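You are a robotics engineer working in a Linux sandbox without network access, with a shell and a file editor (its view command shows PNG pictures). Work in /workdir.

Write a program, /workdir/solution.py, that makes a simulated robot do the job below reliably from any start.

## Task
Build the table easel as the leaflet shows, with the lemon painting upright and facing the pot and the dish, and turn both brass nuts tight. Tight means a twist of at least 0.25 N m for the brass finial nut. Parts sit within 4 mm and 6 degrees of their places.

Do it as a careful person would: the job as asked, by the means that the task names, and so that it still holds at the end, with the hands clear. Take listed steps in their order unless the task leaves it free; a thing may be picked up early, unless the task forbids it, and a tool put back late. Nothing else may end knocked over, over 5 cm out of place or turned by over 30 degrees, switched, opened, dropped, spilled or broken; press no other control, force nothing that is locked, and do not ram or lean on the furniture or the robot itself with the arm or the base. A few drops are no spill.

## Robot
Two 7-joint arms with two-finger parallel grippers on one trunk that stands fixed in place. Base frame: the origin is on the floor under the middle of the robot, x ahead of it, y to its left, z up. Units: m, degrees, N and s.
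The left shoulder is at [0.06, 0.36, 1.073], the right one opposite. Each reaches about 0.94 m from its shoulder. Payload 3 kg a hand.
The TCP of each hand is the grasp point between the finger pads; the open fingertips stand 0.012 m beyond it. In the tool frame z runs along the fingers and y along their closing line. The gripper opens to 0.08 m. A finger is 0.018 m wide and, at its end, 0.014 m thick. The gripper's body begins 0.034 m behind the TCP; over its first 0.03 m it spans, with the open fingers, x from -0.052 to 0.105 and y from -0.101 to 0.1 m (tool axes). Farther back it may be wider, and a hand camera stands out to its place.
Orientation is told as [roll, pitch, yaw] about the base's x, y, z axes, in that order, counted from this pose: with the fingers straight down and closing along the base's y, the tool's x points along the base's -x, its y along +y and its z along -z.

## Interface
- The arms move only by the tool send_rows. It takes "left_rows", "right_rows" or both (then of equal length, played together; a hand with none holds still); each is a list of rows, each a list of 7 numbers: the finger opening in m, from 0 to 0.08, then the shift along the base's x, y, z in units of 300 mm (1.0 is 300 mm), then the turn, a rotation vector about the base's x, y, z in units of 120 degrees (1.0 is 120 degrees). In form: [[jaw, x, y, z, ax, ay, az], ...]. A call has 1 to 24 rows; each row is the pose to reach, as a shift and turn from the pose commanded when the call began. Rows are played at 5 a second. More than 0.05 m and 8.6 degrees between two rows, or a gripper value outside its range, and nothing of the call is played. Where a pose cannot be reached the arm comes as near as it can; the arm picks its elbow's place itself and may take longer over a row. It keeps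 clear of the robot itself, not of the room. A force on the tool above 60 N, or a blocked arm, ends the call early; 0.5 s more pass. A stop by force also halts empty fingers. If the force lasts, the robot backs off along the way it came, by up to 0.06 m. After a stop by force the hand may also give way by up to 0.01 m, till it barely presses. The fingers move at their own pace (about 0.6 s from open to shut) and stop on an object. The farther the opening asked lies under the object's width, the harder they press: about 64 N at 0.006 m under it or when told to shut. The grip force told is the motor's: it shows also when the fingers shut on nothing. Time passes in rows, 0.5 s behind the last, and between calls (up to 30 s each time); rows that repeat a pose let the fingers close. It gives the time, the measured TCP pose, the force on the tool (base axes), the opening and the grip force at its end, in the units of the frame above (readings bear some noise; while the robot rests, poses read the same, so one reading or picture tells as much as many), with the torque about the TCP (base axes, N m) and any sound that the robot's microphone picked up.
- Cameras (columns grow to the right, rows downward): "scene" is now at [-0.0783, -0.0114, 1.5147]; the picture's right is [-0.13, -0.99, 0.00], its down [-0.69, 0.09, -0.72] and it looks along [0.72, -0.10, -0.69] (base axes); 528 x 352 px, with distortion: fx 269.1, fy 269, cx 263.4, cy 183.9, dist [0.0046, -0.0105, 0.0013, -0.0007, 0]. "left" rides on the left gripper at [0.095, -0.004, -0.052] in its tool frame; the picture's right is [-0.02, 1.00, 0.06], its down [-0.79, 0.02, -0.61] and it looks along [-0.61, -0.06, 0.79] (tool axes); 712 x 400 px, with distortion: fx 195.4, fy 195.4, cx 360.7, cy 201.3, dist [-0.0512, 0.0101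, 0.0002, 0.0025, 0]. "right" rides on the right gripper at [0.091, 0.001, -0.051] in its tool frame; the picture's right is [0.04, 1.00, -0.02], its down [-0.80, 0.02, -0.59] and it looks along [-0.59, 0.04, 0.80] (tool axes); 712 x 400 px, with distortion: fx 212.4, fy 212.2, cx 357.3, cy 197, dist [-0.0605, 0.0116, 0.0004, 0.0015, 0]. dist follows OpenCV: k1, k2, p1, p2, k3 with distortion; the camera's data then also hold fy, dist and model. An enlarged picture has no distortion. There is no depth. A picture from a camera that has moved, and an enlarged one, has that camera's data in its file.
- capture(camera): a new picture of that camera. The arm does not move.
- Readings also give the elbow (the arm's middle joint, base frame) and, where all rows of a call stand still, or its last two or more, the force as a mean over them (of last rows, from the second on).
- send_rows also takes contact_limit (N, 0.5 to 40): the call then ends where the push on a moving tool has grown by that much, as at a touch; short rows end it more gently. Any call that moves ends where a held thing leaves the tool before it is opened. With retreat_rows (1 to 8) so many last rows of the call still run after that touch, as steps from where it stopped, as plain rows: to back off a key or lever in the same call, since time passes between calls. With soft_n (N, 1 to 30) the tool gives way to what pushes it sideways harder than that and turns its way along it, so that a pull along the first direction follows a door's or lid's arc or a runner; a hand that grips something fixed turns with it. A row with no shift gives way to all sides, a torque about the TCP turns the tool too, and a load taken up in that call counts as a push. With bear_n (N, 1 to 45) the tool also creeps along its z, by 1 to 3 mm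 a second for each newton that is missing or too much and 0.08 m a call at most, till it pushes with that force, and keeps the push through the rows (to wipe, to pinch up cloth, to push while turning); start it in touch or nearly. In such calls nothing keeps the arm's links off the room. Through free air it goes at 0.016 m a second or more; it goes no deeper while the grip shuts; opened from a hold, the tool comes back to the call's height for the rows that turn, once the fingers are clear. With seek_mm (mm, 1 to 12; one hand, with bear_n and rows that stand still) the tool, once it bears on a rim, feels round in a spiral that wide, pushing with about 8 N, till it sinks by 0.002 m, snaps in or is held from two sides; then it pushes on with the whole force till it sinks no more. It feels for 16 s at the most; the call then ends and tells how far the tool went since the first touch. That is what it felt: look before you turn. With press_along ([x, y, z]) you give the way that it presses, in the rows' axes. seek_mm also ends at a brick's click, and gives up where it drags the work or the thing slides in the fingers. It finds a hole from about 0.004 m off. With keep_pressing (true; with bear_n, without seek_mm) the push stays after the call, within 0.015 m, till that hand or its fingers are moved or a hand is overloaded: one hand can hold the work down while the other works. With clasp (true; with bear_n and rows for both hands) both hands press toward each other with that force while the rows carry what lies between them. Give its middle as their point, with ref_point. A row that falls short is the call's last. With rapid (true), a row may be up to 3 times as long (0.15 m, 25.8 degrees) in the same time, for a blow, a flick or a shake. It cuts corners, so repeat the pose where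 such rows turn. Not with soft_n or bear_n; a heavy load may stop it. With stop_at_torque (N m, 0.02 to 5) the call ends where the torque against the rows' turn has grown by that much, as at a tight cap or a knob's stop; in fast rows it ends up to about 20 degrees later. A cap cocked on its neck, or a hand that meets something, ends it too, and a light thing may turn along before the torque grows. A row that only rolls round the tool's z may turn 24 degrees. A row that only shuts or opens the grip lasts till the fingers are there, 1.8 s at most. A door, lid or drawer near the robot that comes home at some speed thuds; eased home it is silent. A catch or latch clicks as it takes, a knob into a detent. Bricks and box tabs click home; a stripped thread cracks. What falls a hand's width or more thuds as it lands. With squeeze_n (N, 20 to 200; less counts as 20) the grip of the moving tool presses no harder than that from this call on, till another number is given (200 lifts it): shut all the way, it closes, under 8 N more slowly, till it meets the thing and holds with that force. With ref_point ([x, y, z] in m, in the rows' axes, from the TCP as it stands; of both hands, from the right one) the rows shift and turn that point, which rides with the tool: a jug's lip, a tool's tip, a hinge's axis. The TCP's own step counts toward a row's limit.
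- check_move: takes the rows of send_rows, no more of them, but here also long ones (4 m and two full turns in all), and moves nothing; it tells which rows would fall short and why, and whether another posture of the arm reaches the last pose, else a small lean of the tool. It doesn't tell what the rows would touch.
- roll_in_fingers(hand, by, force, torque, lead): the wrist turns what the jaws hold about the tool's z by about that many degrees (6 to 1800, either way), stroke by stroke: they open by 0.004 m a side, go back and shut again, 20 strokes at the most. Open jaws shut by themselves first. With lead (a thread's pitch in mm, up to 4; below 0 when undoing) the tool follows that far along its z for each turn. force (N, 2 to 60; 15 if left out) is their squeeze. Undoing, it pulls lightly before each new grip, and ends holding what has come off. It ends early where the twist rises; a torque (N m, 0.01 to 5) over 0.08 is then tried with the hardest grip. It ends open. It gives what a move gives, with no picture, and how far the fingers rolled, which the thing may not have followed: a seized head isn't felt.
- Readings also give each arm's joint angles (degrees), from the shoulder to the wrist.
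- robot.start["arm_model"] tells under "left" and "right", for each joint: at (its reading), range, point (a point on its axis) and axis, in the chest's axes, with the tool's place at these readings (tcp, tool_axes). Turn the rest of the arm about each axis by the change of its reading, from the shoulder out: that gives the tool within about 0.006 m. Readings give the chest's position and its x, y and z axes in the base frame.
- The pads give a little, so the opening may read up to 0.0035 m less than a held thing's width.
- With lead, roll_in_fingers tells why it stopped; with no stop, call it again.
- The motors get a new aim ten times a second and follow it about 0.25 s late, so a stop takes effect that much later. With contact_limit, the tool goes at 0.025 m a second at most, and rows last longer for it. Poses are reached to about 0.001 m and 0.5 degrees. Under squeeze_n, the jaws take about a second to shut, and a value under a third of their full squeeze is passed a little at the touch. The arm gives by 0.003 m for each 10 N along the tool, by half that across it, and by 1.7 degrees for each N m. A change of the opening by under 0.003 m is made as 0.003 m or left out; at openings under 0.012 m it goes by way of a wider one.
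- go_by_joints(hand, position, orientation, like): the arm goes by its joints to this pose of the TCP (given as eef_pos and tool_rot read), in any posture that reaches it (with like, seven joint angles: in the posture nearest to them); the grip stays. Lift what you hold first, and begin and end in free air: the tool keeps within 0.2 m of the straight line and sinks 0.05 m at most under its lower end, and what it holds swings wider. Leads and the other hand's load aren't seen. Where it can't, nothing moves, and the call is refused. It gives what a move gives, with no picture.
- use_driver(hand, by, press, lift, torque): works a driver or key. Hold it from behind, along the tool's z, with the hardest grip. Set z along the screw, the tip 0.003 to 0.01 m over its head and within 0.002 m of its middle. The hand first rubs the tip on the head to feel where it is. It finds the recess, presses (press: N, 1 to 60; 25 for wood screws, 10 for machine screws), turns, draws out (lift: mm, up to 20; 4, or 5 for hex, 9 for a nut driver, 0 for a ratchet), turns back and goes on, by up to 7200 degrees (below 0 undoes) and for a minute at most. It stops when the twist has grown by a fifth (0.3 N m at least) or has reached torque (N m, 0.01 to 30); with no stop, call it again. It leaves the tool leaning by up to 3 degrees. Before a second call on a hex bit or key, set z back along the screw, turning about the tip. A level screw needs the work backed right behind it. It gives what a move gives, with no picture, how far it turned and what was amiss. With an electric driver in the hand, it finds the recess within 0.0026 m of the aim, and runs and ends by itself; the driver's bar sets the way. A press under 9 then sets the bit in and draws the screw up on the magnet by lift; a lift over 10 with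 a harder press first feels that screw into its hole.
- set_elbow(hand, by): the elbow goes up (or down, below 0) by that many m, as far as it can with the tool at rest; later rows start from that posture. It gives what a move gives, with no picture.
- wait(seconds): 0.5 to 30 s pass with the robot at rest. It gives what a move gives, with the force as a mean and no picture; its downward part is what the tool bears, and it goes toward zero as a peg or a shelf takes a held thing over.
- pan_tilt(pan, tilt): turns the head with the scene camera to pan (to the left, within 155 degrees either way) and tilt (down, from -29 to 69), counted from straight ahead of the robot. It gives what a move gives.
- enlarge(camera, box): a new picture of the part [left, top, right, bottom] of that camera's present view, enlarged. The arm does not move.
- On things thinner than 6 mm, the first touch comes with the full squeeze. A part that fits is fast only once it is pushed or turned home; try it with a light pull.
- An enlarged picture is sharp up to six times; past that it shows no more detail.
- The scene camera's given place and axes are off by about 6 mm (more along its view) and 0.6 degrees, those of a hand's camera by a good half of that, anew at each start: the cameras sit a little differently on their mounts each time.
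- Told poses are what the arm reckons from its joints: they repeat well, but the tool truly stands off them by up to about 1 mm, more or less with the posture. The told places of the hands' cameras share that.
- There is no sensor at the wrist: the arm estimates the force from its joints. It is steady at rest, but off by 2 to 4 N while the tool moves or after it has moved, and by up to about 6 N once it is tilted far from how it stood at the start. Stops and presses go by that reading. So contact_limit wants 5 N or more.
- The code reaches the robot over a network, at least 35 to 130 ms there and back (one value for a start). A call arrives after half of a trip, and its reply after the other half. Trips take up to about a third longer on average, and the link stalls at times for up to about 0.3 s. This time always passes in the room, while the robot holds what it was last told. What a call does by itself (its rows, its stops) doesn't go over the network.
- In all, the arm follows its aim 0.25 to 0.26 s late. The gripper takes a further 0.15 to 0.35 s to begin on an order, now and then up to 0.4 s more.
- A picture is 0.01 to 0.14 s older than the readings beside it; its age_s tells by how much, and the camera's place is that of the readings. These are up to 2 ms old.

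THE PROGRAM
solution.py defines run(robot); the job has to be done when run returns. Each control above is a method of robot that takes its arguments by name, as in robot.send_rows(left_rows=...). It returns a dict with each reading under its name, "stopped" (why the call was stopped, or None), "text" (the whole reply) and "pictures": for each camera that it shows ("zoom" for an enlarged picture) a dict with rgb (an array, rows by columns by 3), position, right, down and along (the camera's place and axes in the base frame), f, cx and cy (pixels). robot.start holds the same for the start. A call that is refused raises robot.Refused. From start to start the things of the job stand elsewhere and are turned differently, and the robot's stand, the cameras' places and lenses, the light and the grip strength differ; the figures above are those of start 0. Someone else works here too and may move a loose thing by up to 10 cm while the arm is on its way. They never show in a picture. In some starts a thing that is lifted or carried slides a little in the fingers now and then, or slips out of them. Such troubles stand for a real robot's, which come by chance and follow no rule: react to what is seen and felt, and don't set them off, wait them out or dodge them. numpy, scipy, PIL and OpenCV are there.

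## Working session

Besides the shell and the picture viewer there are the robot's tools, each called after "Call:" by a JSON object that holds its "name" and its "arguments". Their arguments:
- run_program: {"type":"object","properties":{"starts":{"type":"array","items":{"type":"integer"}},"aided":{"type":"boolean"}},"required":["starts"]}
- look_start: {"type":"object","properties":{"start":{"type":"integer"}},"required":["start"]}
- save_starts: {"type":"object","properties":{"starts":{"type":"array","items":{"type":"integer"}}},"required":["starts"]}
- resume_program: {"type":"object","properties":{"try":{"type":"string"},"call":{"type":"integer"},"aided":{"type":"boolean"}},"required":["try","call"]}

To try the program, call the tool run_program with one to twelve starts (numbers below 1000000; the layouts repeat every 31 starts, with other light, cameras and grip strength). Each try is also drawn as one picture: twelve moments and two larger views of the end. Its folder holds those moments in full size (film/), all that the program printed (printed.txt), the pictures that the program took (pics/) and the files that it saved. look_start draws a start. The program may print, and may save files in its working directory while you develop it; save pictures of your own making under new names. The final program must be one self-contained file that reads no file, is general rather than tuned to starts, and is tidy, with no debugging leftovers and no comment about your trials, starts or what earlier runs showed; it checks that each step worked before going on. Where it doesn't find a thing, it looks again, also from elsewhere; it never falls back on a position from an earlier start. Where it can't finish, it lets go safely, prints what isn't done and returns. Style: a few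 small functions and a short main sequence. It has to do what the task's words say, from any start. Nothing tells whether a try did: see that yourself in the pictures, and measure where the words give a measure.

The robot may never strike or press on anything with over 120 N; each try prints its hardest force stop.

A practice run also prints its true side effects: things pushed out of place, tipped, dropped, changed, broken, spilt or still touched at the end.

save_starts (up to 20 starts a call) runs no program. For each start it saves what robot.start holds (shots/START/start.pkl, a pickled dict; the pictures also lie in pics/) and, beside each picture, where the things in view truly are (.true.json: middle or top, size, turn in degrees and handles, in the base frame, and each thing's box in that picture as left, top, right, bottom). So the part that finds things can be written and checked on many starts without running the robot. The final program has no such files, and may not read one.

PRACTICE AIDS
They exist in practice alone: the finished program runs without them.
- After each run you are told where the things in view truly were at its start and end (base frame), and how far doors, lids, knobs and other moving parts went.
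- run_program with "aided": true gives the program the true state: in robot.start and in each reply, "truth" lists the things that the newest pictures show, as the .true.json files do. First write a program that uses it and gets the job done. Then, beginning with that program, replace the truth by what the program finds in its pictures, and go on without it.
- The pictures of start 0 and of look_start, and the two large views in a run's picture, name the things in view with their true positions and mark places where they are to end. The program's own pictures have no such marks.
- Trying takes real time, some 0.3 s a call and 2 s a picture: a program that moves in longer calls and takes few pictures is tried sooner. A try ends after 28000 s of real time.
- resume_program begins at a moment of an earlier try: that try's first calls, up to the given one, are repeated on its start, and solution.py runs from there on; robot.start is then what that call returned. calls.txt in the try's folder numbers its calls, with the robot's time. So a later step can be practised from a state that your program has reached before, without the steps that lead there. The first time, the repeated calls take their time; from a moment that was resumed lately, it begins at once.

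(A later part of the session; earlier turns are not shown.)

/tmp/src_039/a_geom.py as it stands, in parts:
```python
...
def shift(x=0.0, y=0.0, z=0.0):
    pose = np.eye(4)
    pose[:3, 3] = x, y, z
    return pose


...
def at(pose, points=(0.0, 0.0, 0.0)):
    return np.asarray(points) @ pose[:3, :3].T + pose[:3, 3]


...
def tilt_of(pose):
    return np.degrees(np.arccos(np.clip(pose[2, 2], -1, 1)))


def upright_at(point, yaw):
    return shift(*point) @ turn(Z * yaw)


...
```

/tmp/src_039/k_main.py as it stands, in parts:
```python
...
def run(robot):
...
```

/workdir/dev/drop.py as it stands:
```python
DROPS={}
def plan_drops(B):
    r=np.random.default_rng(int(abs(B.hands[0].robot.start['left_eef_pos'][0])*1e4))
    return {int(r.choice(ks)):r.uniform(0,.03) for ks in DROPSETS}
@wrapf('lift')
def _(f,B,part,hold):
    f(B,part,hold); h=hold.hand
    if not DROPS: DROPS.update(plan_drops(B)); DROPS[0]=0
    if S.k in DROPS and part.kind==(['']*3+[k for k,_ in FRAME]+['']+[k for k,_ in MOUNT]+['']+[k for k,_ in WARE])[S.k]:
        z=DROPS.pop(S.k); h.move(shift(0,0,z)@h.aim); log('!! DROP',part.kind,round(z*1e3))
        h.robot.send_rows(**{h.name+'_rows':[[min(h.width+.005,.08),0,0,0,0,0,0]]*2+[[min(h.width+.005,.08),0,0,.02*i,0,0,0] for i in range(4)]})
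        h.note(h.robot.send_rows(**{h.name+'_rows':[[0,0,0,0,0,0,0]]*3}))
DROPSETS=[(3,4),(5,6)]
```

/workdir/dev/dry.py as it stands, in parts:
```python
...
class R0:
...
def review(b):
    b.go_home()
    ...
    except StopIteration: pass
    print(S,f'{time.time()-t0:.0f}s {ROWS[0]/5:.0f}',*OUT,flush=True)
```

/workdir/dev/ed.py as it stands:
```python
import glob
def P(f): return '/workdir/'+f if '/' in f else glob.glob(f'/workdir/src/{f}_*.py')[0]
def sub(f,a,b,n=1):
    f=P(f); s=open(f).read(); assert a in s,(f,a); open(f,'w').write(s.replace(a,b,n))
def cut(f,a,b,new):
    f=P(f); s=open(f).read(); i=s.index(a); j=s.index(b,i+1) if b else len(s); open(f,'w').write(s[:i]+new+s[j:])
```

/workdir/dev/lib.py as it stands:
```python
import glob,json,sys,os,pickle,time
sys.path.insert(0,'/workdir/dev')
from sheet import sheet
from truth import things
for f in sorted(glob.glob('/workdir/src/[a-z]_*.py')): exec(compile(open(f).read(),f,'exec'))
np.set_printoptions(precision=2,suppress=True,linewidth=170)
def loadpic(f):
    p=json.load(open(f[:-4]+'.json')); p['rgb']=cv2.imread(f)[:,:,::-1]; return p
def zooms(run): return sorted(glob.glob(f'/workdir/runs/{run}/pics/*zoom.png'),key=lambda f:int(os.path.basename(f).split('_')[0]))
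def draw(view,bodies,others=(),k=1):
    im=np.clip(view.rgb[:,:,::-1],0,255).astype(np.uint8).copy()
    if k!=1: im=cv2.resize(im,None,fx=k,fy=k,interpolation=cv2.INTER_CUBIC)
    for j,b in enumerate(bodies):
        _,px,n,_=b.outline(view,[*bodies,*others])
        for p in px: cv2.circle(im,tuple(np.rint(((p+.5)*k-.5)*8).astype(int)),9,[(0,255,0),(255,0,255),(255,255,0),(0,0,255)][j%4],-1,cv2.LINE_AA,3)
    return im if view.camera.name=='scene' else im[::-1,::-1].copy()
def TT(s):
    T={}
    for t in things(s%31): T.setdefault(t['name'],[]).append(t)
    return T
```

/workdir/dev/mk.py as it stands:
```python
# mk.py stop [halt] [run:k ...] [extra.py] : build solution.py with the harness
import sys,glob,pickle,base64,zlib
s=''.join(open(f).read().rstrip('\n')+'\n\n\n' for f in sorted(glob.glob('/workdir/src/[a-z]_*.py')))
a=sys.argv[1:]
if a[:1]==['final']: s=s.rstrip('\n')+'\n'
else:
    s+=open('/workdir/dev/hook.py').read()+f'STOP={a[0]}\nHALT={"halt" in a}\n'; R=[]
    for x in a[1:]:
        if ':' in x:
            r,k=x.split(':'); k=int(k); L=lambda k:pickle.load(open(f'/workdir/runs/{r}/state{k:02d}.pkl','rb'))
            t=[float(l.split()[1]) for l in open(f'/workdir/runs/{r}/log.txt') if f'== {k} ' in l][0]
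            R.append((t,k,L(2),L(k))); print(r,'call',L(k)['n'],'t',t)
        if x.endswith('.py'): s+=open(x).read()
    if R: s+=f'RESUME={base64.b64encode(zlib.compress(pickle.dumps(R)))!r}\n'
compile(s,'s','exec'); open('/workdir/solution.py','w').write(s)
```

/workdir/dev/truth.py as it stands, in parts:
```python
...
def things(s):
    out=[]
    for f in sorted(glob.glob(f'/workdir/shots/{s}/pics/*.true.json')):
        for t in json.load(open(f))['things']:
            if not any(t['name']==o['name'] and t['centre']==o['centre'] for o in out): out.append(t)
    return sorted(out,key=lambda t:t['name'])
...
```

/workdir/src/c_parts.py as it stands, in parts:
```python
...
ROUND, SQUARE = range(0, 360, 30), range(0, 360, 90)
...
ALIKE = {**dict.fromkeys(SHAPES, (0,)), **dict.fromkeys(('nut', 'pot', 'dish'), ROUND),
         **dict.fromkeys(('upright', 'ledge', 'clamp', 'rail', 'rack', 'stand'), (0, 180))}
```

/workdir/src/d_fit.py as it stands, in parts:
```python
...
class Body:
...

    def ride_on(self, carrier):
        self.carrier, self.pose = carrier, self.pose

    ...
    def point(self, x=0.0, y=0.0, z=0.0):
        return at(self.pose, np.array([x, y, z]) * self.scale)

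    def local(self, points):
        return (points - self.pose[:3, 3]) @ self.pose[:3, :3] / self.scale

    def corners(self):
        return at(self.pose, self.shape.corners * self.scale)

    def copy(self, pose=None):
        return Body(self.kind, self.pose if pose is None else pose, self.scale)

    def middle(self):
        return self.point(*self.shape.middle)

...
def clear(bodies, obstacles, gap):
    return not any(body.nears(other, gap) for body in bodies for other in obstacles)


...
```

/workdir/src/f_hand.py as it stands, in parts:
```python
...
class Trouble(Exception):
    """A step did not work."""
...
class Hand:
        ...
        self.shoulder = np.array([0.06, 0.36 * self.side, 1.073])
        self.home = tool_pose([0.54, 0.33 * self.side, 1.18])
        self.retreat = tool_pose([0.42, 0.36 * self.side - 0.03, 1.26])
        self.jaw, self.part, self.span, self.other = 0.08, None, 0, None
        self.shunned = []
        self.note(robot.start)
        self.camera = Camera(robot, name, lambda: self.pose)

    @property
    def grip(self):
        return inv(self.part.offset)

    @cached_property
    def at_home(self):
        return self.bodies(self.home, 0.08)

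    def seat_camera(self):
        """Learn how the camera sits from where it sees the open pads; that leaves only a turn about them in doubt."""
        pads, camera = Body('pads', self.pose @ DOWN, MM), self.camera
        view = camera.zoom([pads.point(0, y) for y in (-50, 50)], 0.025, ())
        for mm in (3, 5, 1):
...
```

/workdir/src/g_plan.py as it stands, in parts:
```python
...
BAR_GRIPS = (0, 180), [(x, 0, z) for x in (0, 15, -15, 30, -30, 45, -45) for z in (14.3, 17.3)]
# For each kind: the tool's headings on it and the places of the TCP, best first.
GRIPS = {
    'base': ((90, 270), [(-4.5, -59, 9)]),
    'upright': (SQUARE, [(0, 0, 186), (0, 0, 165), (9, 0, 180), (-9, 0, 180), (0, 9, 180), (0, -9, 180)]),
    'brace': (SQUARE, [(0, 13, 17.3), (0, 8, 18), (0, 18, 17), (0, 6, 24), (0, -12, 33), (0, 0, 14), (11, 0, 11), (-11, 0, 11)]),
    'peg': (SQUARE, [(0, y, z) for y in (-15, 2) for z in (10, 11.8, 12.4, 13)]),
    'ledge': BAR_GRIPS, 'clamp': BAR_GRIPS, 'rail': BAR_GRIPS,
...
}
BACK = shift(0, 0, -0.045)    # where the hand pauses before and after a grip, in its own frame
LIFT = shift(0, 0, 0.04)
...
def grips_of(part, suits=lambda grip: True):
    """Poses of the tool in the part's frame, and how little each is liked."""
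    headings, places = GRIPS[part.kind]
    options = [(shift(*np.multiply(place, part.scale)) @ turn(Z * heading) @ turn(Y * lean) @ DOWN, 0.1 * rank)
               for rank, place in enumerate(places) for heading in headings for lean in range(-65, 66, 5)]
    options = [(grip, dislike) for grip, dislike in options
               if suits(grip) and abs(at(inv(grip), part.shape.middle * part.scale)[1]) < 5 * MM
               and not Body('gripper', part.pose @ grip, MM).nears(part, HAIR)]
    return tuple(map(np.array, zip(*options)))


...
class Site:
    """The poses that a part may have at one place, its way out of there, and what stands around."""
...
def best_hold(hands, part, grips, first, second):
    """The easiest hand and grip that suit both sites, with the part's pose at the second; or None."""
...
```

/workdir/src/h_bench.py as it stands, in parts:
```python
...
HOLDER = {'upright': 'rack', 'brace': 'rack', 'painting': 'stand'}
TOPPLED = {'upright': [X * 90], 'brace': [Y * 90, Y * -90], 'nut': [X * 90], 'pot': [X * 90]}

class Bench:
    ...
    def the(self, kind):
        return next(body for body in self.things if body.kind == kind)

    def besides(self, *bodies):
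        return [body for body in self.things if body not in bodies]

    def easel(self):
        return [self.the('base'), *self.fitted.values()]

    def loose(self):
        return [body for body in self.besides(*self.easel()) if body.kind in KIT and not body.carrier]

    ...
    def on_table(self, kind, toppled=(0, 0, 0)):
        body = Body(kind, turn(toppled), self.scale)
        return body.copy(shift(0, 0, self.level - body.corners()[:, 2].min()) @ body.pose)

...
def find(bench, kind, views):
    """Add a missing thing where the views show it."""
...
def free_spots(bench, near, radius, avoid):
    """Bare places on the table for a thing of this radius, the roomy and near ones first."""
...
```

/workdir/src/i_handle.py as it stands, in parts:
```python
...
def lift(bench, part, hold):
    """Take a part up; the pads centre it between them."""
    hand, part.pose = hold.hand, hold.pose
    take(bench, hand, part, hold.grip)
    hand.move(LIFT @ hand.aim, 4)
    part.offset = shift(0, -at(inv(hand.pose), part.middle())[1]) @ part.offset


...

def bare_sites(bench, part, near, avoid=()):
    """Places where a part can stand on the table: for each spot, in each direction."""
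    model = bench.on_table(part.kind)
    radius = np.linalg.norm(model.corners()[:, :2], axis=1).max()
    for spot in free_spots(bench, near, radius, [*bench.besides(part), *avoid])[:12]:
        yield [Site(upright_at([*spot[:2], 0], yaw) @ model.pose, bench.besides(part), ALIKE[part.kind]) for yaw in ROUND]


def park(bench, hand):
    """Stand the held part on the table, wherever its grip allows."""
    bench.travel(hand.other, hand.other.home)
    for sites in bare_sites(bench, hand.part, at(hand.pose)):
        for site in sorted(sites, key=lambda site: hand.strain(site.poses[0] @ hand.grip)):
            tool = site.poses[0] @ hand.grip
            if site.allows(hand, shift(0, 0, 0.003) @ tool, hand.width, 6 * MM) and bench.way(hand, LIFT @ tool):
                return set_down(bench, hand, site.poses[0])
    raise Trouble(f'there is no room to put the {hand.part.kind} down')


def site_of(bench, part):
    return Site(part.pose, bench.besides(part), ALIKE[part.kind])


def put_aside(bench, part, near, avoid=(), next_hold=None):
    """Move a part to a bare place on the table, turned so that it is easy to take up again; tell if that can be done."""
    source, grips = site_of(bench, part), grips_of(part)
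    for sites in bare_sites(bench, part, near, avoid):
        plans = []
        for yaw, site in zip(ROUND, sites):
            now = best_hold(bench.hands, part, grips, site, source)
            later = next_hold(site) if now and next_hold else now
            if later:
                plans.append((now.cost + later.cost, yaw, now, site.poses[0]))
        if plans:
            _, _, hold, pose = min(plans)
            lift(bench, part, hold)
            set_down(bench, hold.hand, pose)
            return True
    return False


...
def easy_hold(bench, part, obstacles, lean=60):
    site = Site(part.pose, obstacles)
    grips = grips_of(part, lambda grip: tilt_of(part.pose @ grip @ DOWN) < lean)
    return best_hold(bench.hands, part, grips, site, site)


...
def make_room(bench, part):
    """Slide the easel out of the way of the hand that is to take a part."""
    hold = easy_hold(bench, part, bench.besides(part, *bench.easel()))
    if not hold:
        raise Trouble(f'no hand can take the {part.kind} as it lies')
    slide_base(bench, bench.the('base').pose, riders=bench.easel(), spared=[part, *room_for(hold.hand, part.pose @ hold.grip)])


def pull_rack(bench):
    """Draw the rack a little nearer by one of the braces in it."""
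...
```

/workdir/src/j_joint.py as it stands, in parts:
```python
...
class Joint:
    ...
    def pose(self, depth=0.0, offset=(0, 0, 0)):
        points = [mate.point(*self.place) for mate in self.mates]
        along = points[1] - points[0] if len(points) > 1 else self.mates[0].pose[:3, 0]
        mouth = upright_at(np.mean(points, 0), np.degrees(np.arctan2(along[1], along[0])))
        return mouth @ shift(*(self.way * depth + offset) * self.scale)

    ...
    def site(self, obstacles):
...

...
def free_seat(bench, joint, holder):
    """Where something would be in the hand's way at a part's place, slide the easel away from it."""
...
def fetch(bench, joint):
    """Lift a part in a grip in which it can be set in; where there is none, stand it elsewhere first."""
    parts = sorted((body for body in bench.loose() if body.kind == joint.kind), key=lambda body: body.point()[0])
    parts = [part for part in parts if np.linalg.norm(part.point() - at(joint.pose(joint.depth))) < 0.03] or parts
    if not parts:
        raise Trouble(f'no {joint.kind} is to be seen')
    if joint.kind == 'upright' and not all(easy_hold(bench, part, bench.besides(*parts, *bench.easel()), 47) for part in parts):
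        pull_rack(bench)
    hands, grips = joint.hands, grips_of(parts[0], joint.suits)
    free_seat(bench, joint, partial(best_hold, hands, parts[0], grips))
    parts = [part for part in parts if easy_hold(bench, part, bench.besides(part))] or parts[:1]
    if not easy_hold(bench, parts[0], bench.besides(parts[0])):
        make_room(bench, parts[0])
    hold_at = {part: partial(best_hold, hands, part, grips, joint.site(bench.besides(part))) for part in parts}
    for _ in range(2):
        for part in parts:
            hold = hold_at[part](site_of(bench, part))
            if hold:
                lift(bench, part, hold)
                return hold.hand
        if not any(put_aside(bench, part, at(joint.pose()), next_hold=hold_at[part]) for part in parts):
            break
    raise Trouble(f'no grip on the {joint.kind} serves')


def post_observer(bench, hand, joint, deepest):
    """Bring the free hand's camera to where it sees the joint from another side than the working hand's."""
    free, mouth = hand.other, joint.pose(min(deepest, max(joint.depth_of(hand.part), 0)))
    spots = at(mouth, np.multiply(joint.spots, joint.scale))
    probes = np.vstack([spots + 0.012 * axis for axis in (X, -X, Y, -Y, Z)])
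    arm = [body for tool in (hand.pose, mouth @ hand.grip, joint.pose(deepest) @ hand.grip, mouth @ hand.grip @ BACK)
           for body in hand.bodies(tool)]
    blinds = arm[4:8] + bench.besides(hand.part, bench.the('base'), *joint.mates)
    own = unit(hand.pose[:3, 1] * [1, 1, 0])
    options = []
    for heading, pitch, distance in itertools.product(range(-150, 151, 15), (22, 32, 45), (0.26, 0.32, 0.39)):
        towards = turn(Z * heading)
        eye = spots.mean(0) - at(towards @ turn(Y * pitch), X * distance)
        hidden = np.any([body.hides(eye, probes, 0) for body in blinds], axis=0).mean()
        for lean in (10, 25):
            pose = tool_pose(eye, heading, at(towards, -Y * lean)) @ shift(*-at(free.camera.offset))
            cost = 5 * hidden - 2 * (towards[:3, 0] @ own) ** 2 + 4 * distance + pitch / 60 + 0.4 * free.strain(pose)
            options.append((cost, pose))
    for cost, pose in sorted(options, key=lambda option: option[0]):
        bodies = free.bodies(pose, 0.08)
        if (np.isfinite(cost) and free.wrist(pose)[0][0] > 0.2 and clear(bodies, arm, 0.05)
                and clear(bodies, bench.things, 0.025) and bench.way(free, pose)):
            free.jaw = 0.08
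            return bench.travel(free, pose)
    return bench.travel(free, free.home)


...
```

```bash
cd /workdir/dev && python - <<'E'
from ed import *
sub('d','''    def ride_on(self, carrier):''','''    @property
    def toppled(self):
        return tilt_of(self.pose) > 45

    def ride_on(self, carrier):''')
sub('g','''    headings, places = GRIPS[part.kind]
''','''    headings, places = GRIPS[part.kind]
    leans = range(-115, 116, 10) if part.toppled else range(-65, 66, 5)
''')
sub('g','for lean in range(-65, 66, 5)]','for lean in leans]')
sub('h',"'upright': [X * 90],","'upright': [X * 90, Y * 90],")
sub('h','''shift(0, 0, self.level - body.corners()[:, 2].min()) @ body.pose)''','''shift(*-body.middle()[:2], self.level - body.corners()[:, 2].min()) @ body.pose)''')
cut('i','def bare_sites(','def park(','''def bare_sites(bench, part, near, avoid=()):
    """Places on the table where a part can stand, or lie if it has toppled: for each spot, in each direction."""
    others = bench.besides(part)
    for attitude in [0 * Z] + TOPPLED.get(part.kind, []) * int(part.toppled):
        model = bench.on_table(part.kind, attitude)
        radius = np.linalg.norm(model.corners()[:, :2], axis=1).max()
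        for x, y, _ in free_spots(bench, near, radius, [*others, *avoid])[:12]:
            yield [Site(upright_at([x, y, 0], yaw) @ model.pose, others, ALIKE[part.kind]) for yaw in ROUND]


''')
sub('j','''    if joint.kind == 'upright' and not all(easy_hold(bench, part, bench.besides(*parts, *bench.easel()), 47) for part in parts):
        pull_rack(bench)''','''    racked = [part for part in parts if part.kind == 'upright' and not part.toppled]
    if not all(easy_hold(bench, part, bench.besides(*parts, *bench.easel()), 47) for part in racked):
        pull_rack(bench)''')
E
cat par.sh; cat > dry2.py <<'E'
# dry run with toppled parts
import dry
from dry import *
fe=lib.fetch
def fetch(b,j):
    if j.kind in('upright','brace') and j.side==1:
        p=[x for x in b.loose() if x.kind==j.kind][0]; b.things.remove(p)
        while True:
            m=b.on_table(j.kind,TOPPLED[j.kind][rng.integers(2)]); c=b.the('rack').point()[:2]+rng.normal(size=2)*.1
            q=m.copy(upright_at([*c,0],rng.uniform(0,360))@m.pose)
            if clear([q],b.things,-.0005) and b.the('table').local(q.corners())[:,:2].min()>0: break
        b.things.append(q); OUT.append(f'<{j.kind[:2]} {c.round(2)}>')
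        try: return fe(b,j)
        except Trouble as e: OUT.append(f'XX {e}'); b.things.remove(q); b.things.append(p); review(b)
    if j.kind=='peg': raise StopIteration
    return fe(b,j)
lib.fetch=fetch
for S in map(int,sys.argv[1:]):
    dry.S=S; rng=np.random.default_rng(S); OUT.clear(); t0=time.time()
    try: lib.run(R0(st))
    except StopIteration: pass
    s=' '.join(OUT); print(S,f'{time.time()-t0:.0f}s',s[s.find('<'):][:260],flush=True)
E
timeout 570 ./par.sh dry2.py $(seq 0 13)
```

```text
#!/bin/bash
# par.sh script args... : split args over two processes
export OMP_NUM_THREADS=1 OPENBLAS_NUM_THREADS=1; s=$1; shift; A=(); B=(); i=0
for x in "$@"; do if ((i++%2)); then B+=($x); else A+=($x); fi; done
timeout 560 python $s ${A[@]} > /tmp/a.txt 2>&1 & timeout 560 python $s ${B[@]} > /tmp/b.txt 2>&1; wait; cat /tmp/a.txt /tmp/b.txt | grep -v '^ *[~^]*$'
0 16s <up [ 0.89 -0.2 ]> XX no hand can take the upright as it lies Rup25 Rbr5 Rbr25 <br [ 1.   -0.43]> XX no hand can take the brace as it lies Rbr10 Rbr30 Lba0 [0.64 -0.02 -103]
2 36s <up [ 0.87 -0.3 ]> XX no hand can take the upright as it lies Rup25 Rbr5 Rbr20 <br [ 0.71 -0.13]> XX no grip on the brace serves Rbr10 Rbr30 Lba0 [0.64 -0.02 -103]
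4 19s <up [ 0.84 -0.27]> XX no grip on the upright serves Rup0 Rbr20 <br [ 0.84 -0.13]> XX no hand can take the brace as it lies Rbr15 Rbr25 Lba0 [0.64 -0.02 -103]
6 44s <up [ 1.02 -0.14]> XX no hand can take the upright as it lies Rup25 Rbr10 Rbr20 <br [0.86 0.07]> XX no hand can take the brace as it lies Rbr5 Rbr30 !gr-pot Lba0 [0.64 -0.02 -103]
8 14s <up [ 0.86 -0.33]> Rup65 Rbr20 <br [ 0.8  -0.14]> XX no grip on the brace serves Rbr25 Lba0 [0.64 -0.02 -103]
10 22s <up [ 0.81 -0.22]> Rup45 Rbr15 Rbr25 <br [ 0.81 -0.12]> Lba0 XX no grip on the brace serves Rbr25 Rbr25 Lba0 [0.64 -0.02 -103]
12 35s <up [ 0.94 -0.25]> XX no hand can take the upright as it lies Rup15 Rbr5 Rbr20 <br [ 0.77 -0.03]> XX no hand can take the brace as it lies Rbr5 Rbr30 Rpe15 Lba0 [0.64 -0.02 -103]
1 20s <up [ 0.87 -0.16]> XX no hand can take the upright as it lies Rup5 Rbr10 Rbr20 <br [ 0.84 -0.28]> XX no hand can take the brace as it lies Rbr0 Rbr30 Lnu0 Lba0 [0.64 -0.02 -103]
3 18s <up [0.91 0.1 ]> XX no hand can take the upright as it lies Rup30 Rbr15 Rbr25 <br [ 0.96 -0.19]> XX no hand can take the brace as it lies Lba0 Rbr10 Rbr30 Lba0 [0.64 -0.02 -103]
5 29s <up [0.82 0.1 ]> XX there is no room to slide the base Rup10 Lbr5 Rbr20 <br [ 0.62 -0.16]> XX no hand can take the brace as it lies Rbr0 Rbr25 Lba0 [0.61 0.05 -103]
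7 31s <up [ 0.76 -0.31]> XX no hand can take the upright as it lies Rup15 Rbr5 Rbr25 <br [ 0.88 -0.34]> XX no hand can take the brace as it lies Rbr0 Rbr30 Lba0 [0.64 -0.02 -103]
9 11s <up [ 0.74 -0.33]> XX no hand can take the upright as it lies Rup5 Rbr15 <br [ 0.92 -0.25]> XX no hand can take the brace as it lies Rbr0 Rbr30 Rnu5 Lba0 [0.64 -0.02 -103]
11 21s <up [ 0.88 -0.19]> XX no hand can take the upright as it lies !gr-upright Rup15 Rbr10 Rbr20 <br [ 0.84 -0.18]> XX no hand can take the brace as it lies Rbr10 Rbr25 Lba0 [0.64 -0.02 -103]
13 19s <up [ 1.01 -0.23]> XX no hand can take the upright as it lies Rup20 Rbr5 Rbr20 <br [ 0.98 -0.41]> XX no hand can take the brace as it lies Rbr5 Rbr30 Lba0 [0.64 -0.02 -103]
```

```bash
cd /workdir/dev && python - <<'E'
from ed import *
sub('g','''    'upright': (SQUARE, [(0, 0, 186), (0, 0, 165), (9, 0, 180), (-9, 0, 180), (0, 9, 180), (0, -9, 180)]),''','''    'upright': (SQUARE, [(0, 0, 186), (0, 0, 165), *((x, y, 180) for x, y in BESIDE)]),''')
sub('g',''', (0, 0, 14), (11, 0, 11), (-11, 0, 11)]),''',''', (0, 0, 14)]),''')
sub('g','''# For each kind: the tool's''','''BESIDE = [(9, 0), (-9, 0), (0, 9), (0, -9)]
# For each kind: the tool's''')
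sub('g','''BACK = shift(''','''TOPPLED_PLACES = {'upright': [(x, y, z) for z in (140, 100, 60, 20) for x, y in BESIDE],
                  'brace': [(x, 0, z) for x in (11, -11, 9, -9) for z in (11, 5)]}
BACK = shift(''')
sub('g','''    headings, places = GRIPS[part.kind]
    leans = range(-115, 116, 10) if part.toppled else range(-65, 66, 5)
''','''    (headings, places), leans = GRIPS[part.kind], range(-65, 66, 5)
    if part.toppled:
        places, leans = places + TOPPLED_PLACES.get(part.kind, []), range(-130, 131, 10)
''')
E
sed -i "s/rng.normal(size=2)\*.1/rng.normal(size=2)*.09-[.03,0]/" dry2.py; timeout 570 ./par.sh dry2.py $(seq 0 13) | sed 's/Lba0 \[.*//'
```

```text
0 15s <up [ 0.85 -0.21]> XX no grip on the upright serves Rup25 Rbr5 Rbr25 <br [ 0.76 -0.27]> XX no hand can take the brace as it lies Rbr10 Rbr30 
2 14s <up [ 0.99 -0.11]> XX no hand can take the upright as it lies Rup25 Rbr5 Rbr20 <br [ 0.84 -0.29]> XX no hand can take the brace as it lies Rbr10 Rbr30 
4 21s <up [ 0.91 -0.38]> XX no grip on the upright serves Rup0 Rbr20 <br [ 0.79 -0.29]> XX no grip on the brace serves Rbr15 Rbr25 
6 32s <up [0.85 0.03]> XX no hand can take the upright as it lies Rup25 Rbr10 Rbr20 <br [0.91 0.06]> XX no hand can take the brace as it lies Rbr5 Rbr30 !gr-pot 
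8 14s <up [ 0.82 -0.32]> Rup60 Rup0 Rbr20 <br [ 0.82 -0.32]> XX no grip on the brace serves Rbr25 
10 24s <up [ 0.79 -0.22]> Rup40 Rbr15 Rbr25 <br [ 0.79 -0.13]> Lba0 XX no grip on the brace serves Rbr25 Rbr25 
12 61s <up [ 0.9  -0.23]> XX no grip on the upright serves Rup15 Rbr5 Rbr20 <br [ 0.91 -0.05]> XX no hand can take the brace as it lies Rbr5 Rbr30 Rpe15 
1 17s <up [ 0.8  -0.27]> XX no hand can take the upright as it lies Rup5 Rbr10 Rbr20 <br [ 0.68 -0.23]> XX no hand can take the brace as it lies Rbr0 Rbr30 Lnu0 
3 16s <up [0.88 0.08]> XX no hand can take the upright as it lies Rup30 Rbr15 Rbr25 <br [ 0.92 -0.18]> XX no hand can take the brace as it lies Lba0 Rbr10 Rbr30 
5 25s <up [0.78 0.08]> XX there is no room to slide the base Rup10 Lbr5 Rbr20 <br [ 0.6  -0.15]> XX no hand can take the brace as it lies Rbr0 Rbr25 
7 47s <up [ 0.74 -0.3 ]> XX no grip on the upright serves Rup15 Rbr5 Rbr25 <br [ 0.61 -0.32]> XX no grip on the brace serves Rbr0 Rbr30 
9 11s <up [ 0.77 -0.39]> Rup60 Rbr15 <br [ 0.87 -0.25]> XX no hand can take the brace as it lies Rbr0 Rbr30 Rnu5 
11 22s <up [ 0.93 -0.16]> XX no hand can take the upright as it lies !gr-upright Rup15 Rbr10 Rbr20 <br [ 0.87 -0.44]> XX no grip on the brace serves Rbr10 Rbr25 
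13 30s <up [ 0.93 -0.4 ]> Rup60 Rup0 Rbr5 Rbr20 <br [ 0.79 -0.17]> XX no grip on the brace serves Rbr5 Rbr30 
```

```bash
cd /workdir/dev && python - <<'E'
from ed import *
sub('i','''def put_aside(''','''def righting_hold(bench, part, grips, site):
    """A hold in which a part that lies at the site can be stood up there."""
    standing_there = shift(*at(site.poses[0], part.shape.middle * part.scale)[:2]) @ bench.on_table(part.kind).pose
    return best_hold(bench.hands, part, grips, site, Site(standing_there, site.obstacles, ROUND))


def put_aside(''')
sub('i','''    source, grips = site_of(bench, part), grips_of(part)
''','''    source, grips = site_of(bench, part), grips_of(part)
    if part.toppled:
        next_hold = partial(righting_hold, bench, part, grips)
''')
cut('j','def fetch(','def post_observer(','''def within_reach(bench, joint):
    """The loose parts that suit a joint and can be taken; if need be, the rack or the easel is moved for that."""
    parts = sorted((body for body in bench.loose() if body.kind == joint.kind), key=lambda body: (body.toppled, body.point()[0]))
    parts = [part for part in parts if np.linalg.norm(part.point() - at(joint.pose(joint.depth))) < 0.03] or parts
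    if not parts:
        raise Trouble(f'no {joint.kind} is to be seen')
    racked = [part for part in parts if part.kind == 'upright' and not part.toppled]
    if not all(easy_hold(bench, part, bench.besides(*parts, *bench.easel()), 47) for part in racked):
        pull_rack(bench)
    free_seat(bench, joint, partial(best_hold, joint.hands, parts[0], grips_of(parts[0], joint.suits)))
    parts = [part for part in parts if easy_hold(bench, part, bench.besides(part))] or parts[:1]
    if not easy_hold(bench, parts[0], bench.besides(parts[0])):
        make_room(bench, parts[0])
    return parts


def fetch(bench, joint):
    """Lift a part in a grip in which it can be set in; where there is none, stand it elsewhere first."""
    parts = within_reach(bench, joint)
    for _ in range(4):
        hold_at = {part: partial(best_hold, joint.hands, part, grips_of(part, joint.suits), joint.site(bench.besides(part)))
                   for part in parts}
        for part in parts:
            hold = hold_at[part](site_of(bench, part))
            if hold:
                lift(bench, part, hold)
                return hold.hand
        if not any(put_aside(bench, part, at(joint.pose()), next_hold=hold_at[part]) for part in parts):
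            break
    raise Trouble(f'no grip on the {joint.kind} serves')


''')
E
timeout 570 ./par.sh dry2.py $(seq 0 13) | sed 's/Lba0 \[.*//'
```

```text
0 18s <up [ 0.85 -0.21]> XX no grip on the upright serves Rup25 Rbr5 Rbr25 <br [ 0.76 -0.27]> XX no hand can take the brace as it lies Rbr10 Rbr30 
2 16s <up [ 0.99 -0.11]> XX no hand can take the upright as it lies Rup25 Rbr5 Rbr20 <br [ 0.84 -0.29]> XX no hand can take the brace as it lies Rbr10 Rbr30 
4 20s <up [ 0.91 -0.38]> XX no grip on the upright serves Rup0 Rbr20 <br [ 0.79 -0.29]> Rbr90 Rbr50 Lbr15 Rbr45 
6 36s <up [0.85 0.03]> XX no hand can take the upright as it lies Rup25 Rbr10 Rbr20 <br [0.91 0.06]> XX no hand can take the brace as it lies Rbr5 Rbr30 !gr-pot 
8 16s <up [ 0.82 -0.32]> Rup60 Rup0 Rbr20 <br [ 0.82 -0.32]> Rbr90 Rbr40 Lbr0 Rbr25 
10 27s <up [ 0.79 -0.22]> Rup40 Rbr15 Rbr25 <br [ 0.79 -0.13]> Lba0 Rbr80 Rbr30 Rbr25 
12 62s <up [ 0.9  -0.23]> XX no grip on the upright serves Rup15 Rbr5 Rbr20 <br [ 0.91 -0.05]> XX no hand can take the brace as it lies Rbr5 Rbr30 Rpe15 
1 19s <up [ 0.8  -0.27]> XX no hand can take the upright as it lies Rup5 Rbr10 Rbr20 <br [ 0.68 -0.23]> XX no hand can take the brace as it lies Rbr0 Rbr30 Lnu0 
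3 18s <up [0.88 0.08]> XX no hand can take the upright as it lies Rup30 Rbr15 Rbr25 <br [ 0.92 -0.18]> XX no hand can take the brace as it lies Lba0 Rbr10 Rbr30 
5 27s <up [0.78 0.08]> XX there is no room to slide the base Rup10 Lbr5 Rbr20 <br [ 0.6  -0.15]> XX no hand can take the brace as it lies Rbr0 Rbr25 
7 46s <up [ 0.74 -0.3 ]> XX no grip on the upright serves Rup15 Rbr5 Rbr25 <br [ 0.61 -0.32]> Rbr100 Rbr40 Rbr0 Rbr30 
9 12s <up [ 0.77 -0.39]> Rup60 Rbr15 <br [ 0.87 -0.25]> XX no hand can take the brace as it lies Rbr0 Rbr30 Rnu5 
11 26s <up [ 0.93 -0.16]> XX no hand can take the upright as it lies !gr-upright Rup15 Rbr10 Rbr20 <br [ 0.87 -0.44]> Rbr110 Rbr60 Rbr15 Rbr25 
13 28s <up [ 0.93 -0.4 ]> Rup60 Rup0 Rbr5 Rbr20 <br [ 0.79 -0.17]> Rbr80 Rbr60 Rbr10 Rbr30 
```

```bash
cd /workdir/dev && python - <<'E'
from ed import *
cut('i','def bare_sites(','def park(','''def bare_sites(bench, part, near, avoid=()):
    """Places on the table where a part can stand, or lie if it has toppled: for each spot, in each direction."""
    table = bench.the('table')
    avoid = [*bench.besides(part, table), *avoid]
    for attitude in [0 * Z] + TOPPLED.get(part.kind, []) * int(part.toppled):
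        model = bench.on_table(part.kind, attitude)
        radius = min(np.linalg.norm(model.corners()[:, :2], axis=1).max(), 0.05)
        for x, y, _ in free_spots(bench, near, radius, avoid)[:12]:
            turned = [model.copy(upright_at([x, y, 0], yaw) @ model.pose) for yaw in ROUND]
            yield [Site(body.pose, bench.besides(part), ALIKE[part.kind]) for body in turned
                   if clear([body], avoid, 0.005) and table.local(body.corners())[:, :2].min() > 0]


''')
sub('i','''        for yaw, site in zip(ROUND, sites):''','''        for number, site in enumerate(sites):''')
sub('i','''later.cost, yaw, now''','''later.cost, number, now''')
E
timeout 570 ./par.sh dry2.py 0 4 7 12 8 13 | sed 's/Lba0 \[.*//'
sed -i 's/^DROPSETS=.*/DROPSETS=[(8,9),(10,12,13),(10,12,13),(14,15),(17,18)]/' drop.py; python mk.py 99 drop.py
```

```text
0 20s <up [ 0.85 -0.21]> Rup130 Lup60 Rbr5 Rbr25 <br [ 0.76 -0.27]> XX no hand can take the brace as it lies Rbr10 Rbr30 
7 46s <up [ 0.74 -0.3 ]> XX no grip on the upright serves Rup15 Rbr5 Rbr25 <br [ 0.61 -0.32]> Rbr100 Rbr40 Rbr0 Rbr30 
8 16s <up [ 0.82 -0.32]> Rup60 Rup0 Rbr20 <br [ 0.82 -0.32]> Rbr90 Rbr40 Lbr0 Rbr25 
4 20s <up [ 0.91 -0.38]> XX no grip on the upright serves Rup0 Rbr20 <br [ 0.79 -0.29]> Rbr90 Rbr50 Lbr15 Rbr45 
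12 69s <up [ 0.9  -0.23]> Rup80 Rup60 Rbr5 Rbr20 <br [ 0.91 -0.05]> XX no hand can take the brace as it lies Rbr5 Rbr30 Rpe15 
13 29s <up [ 0.93 -0.4 ]> Rup60 Rup0 Rbr5 Rbr20 <br [ 0.79 -0.17]> Rbr80 Rbr60 Rbr10 Rbr30 
```

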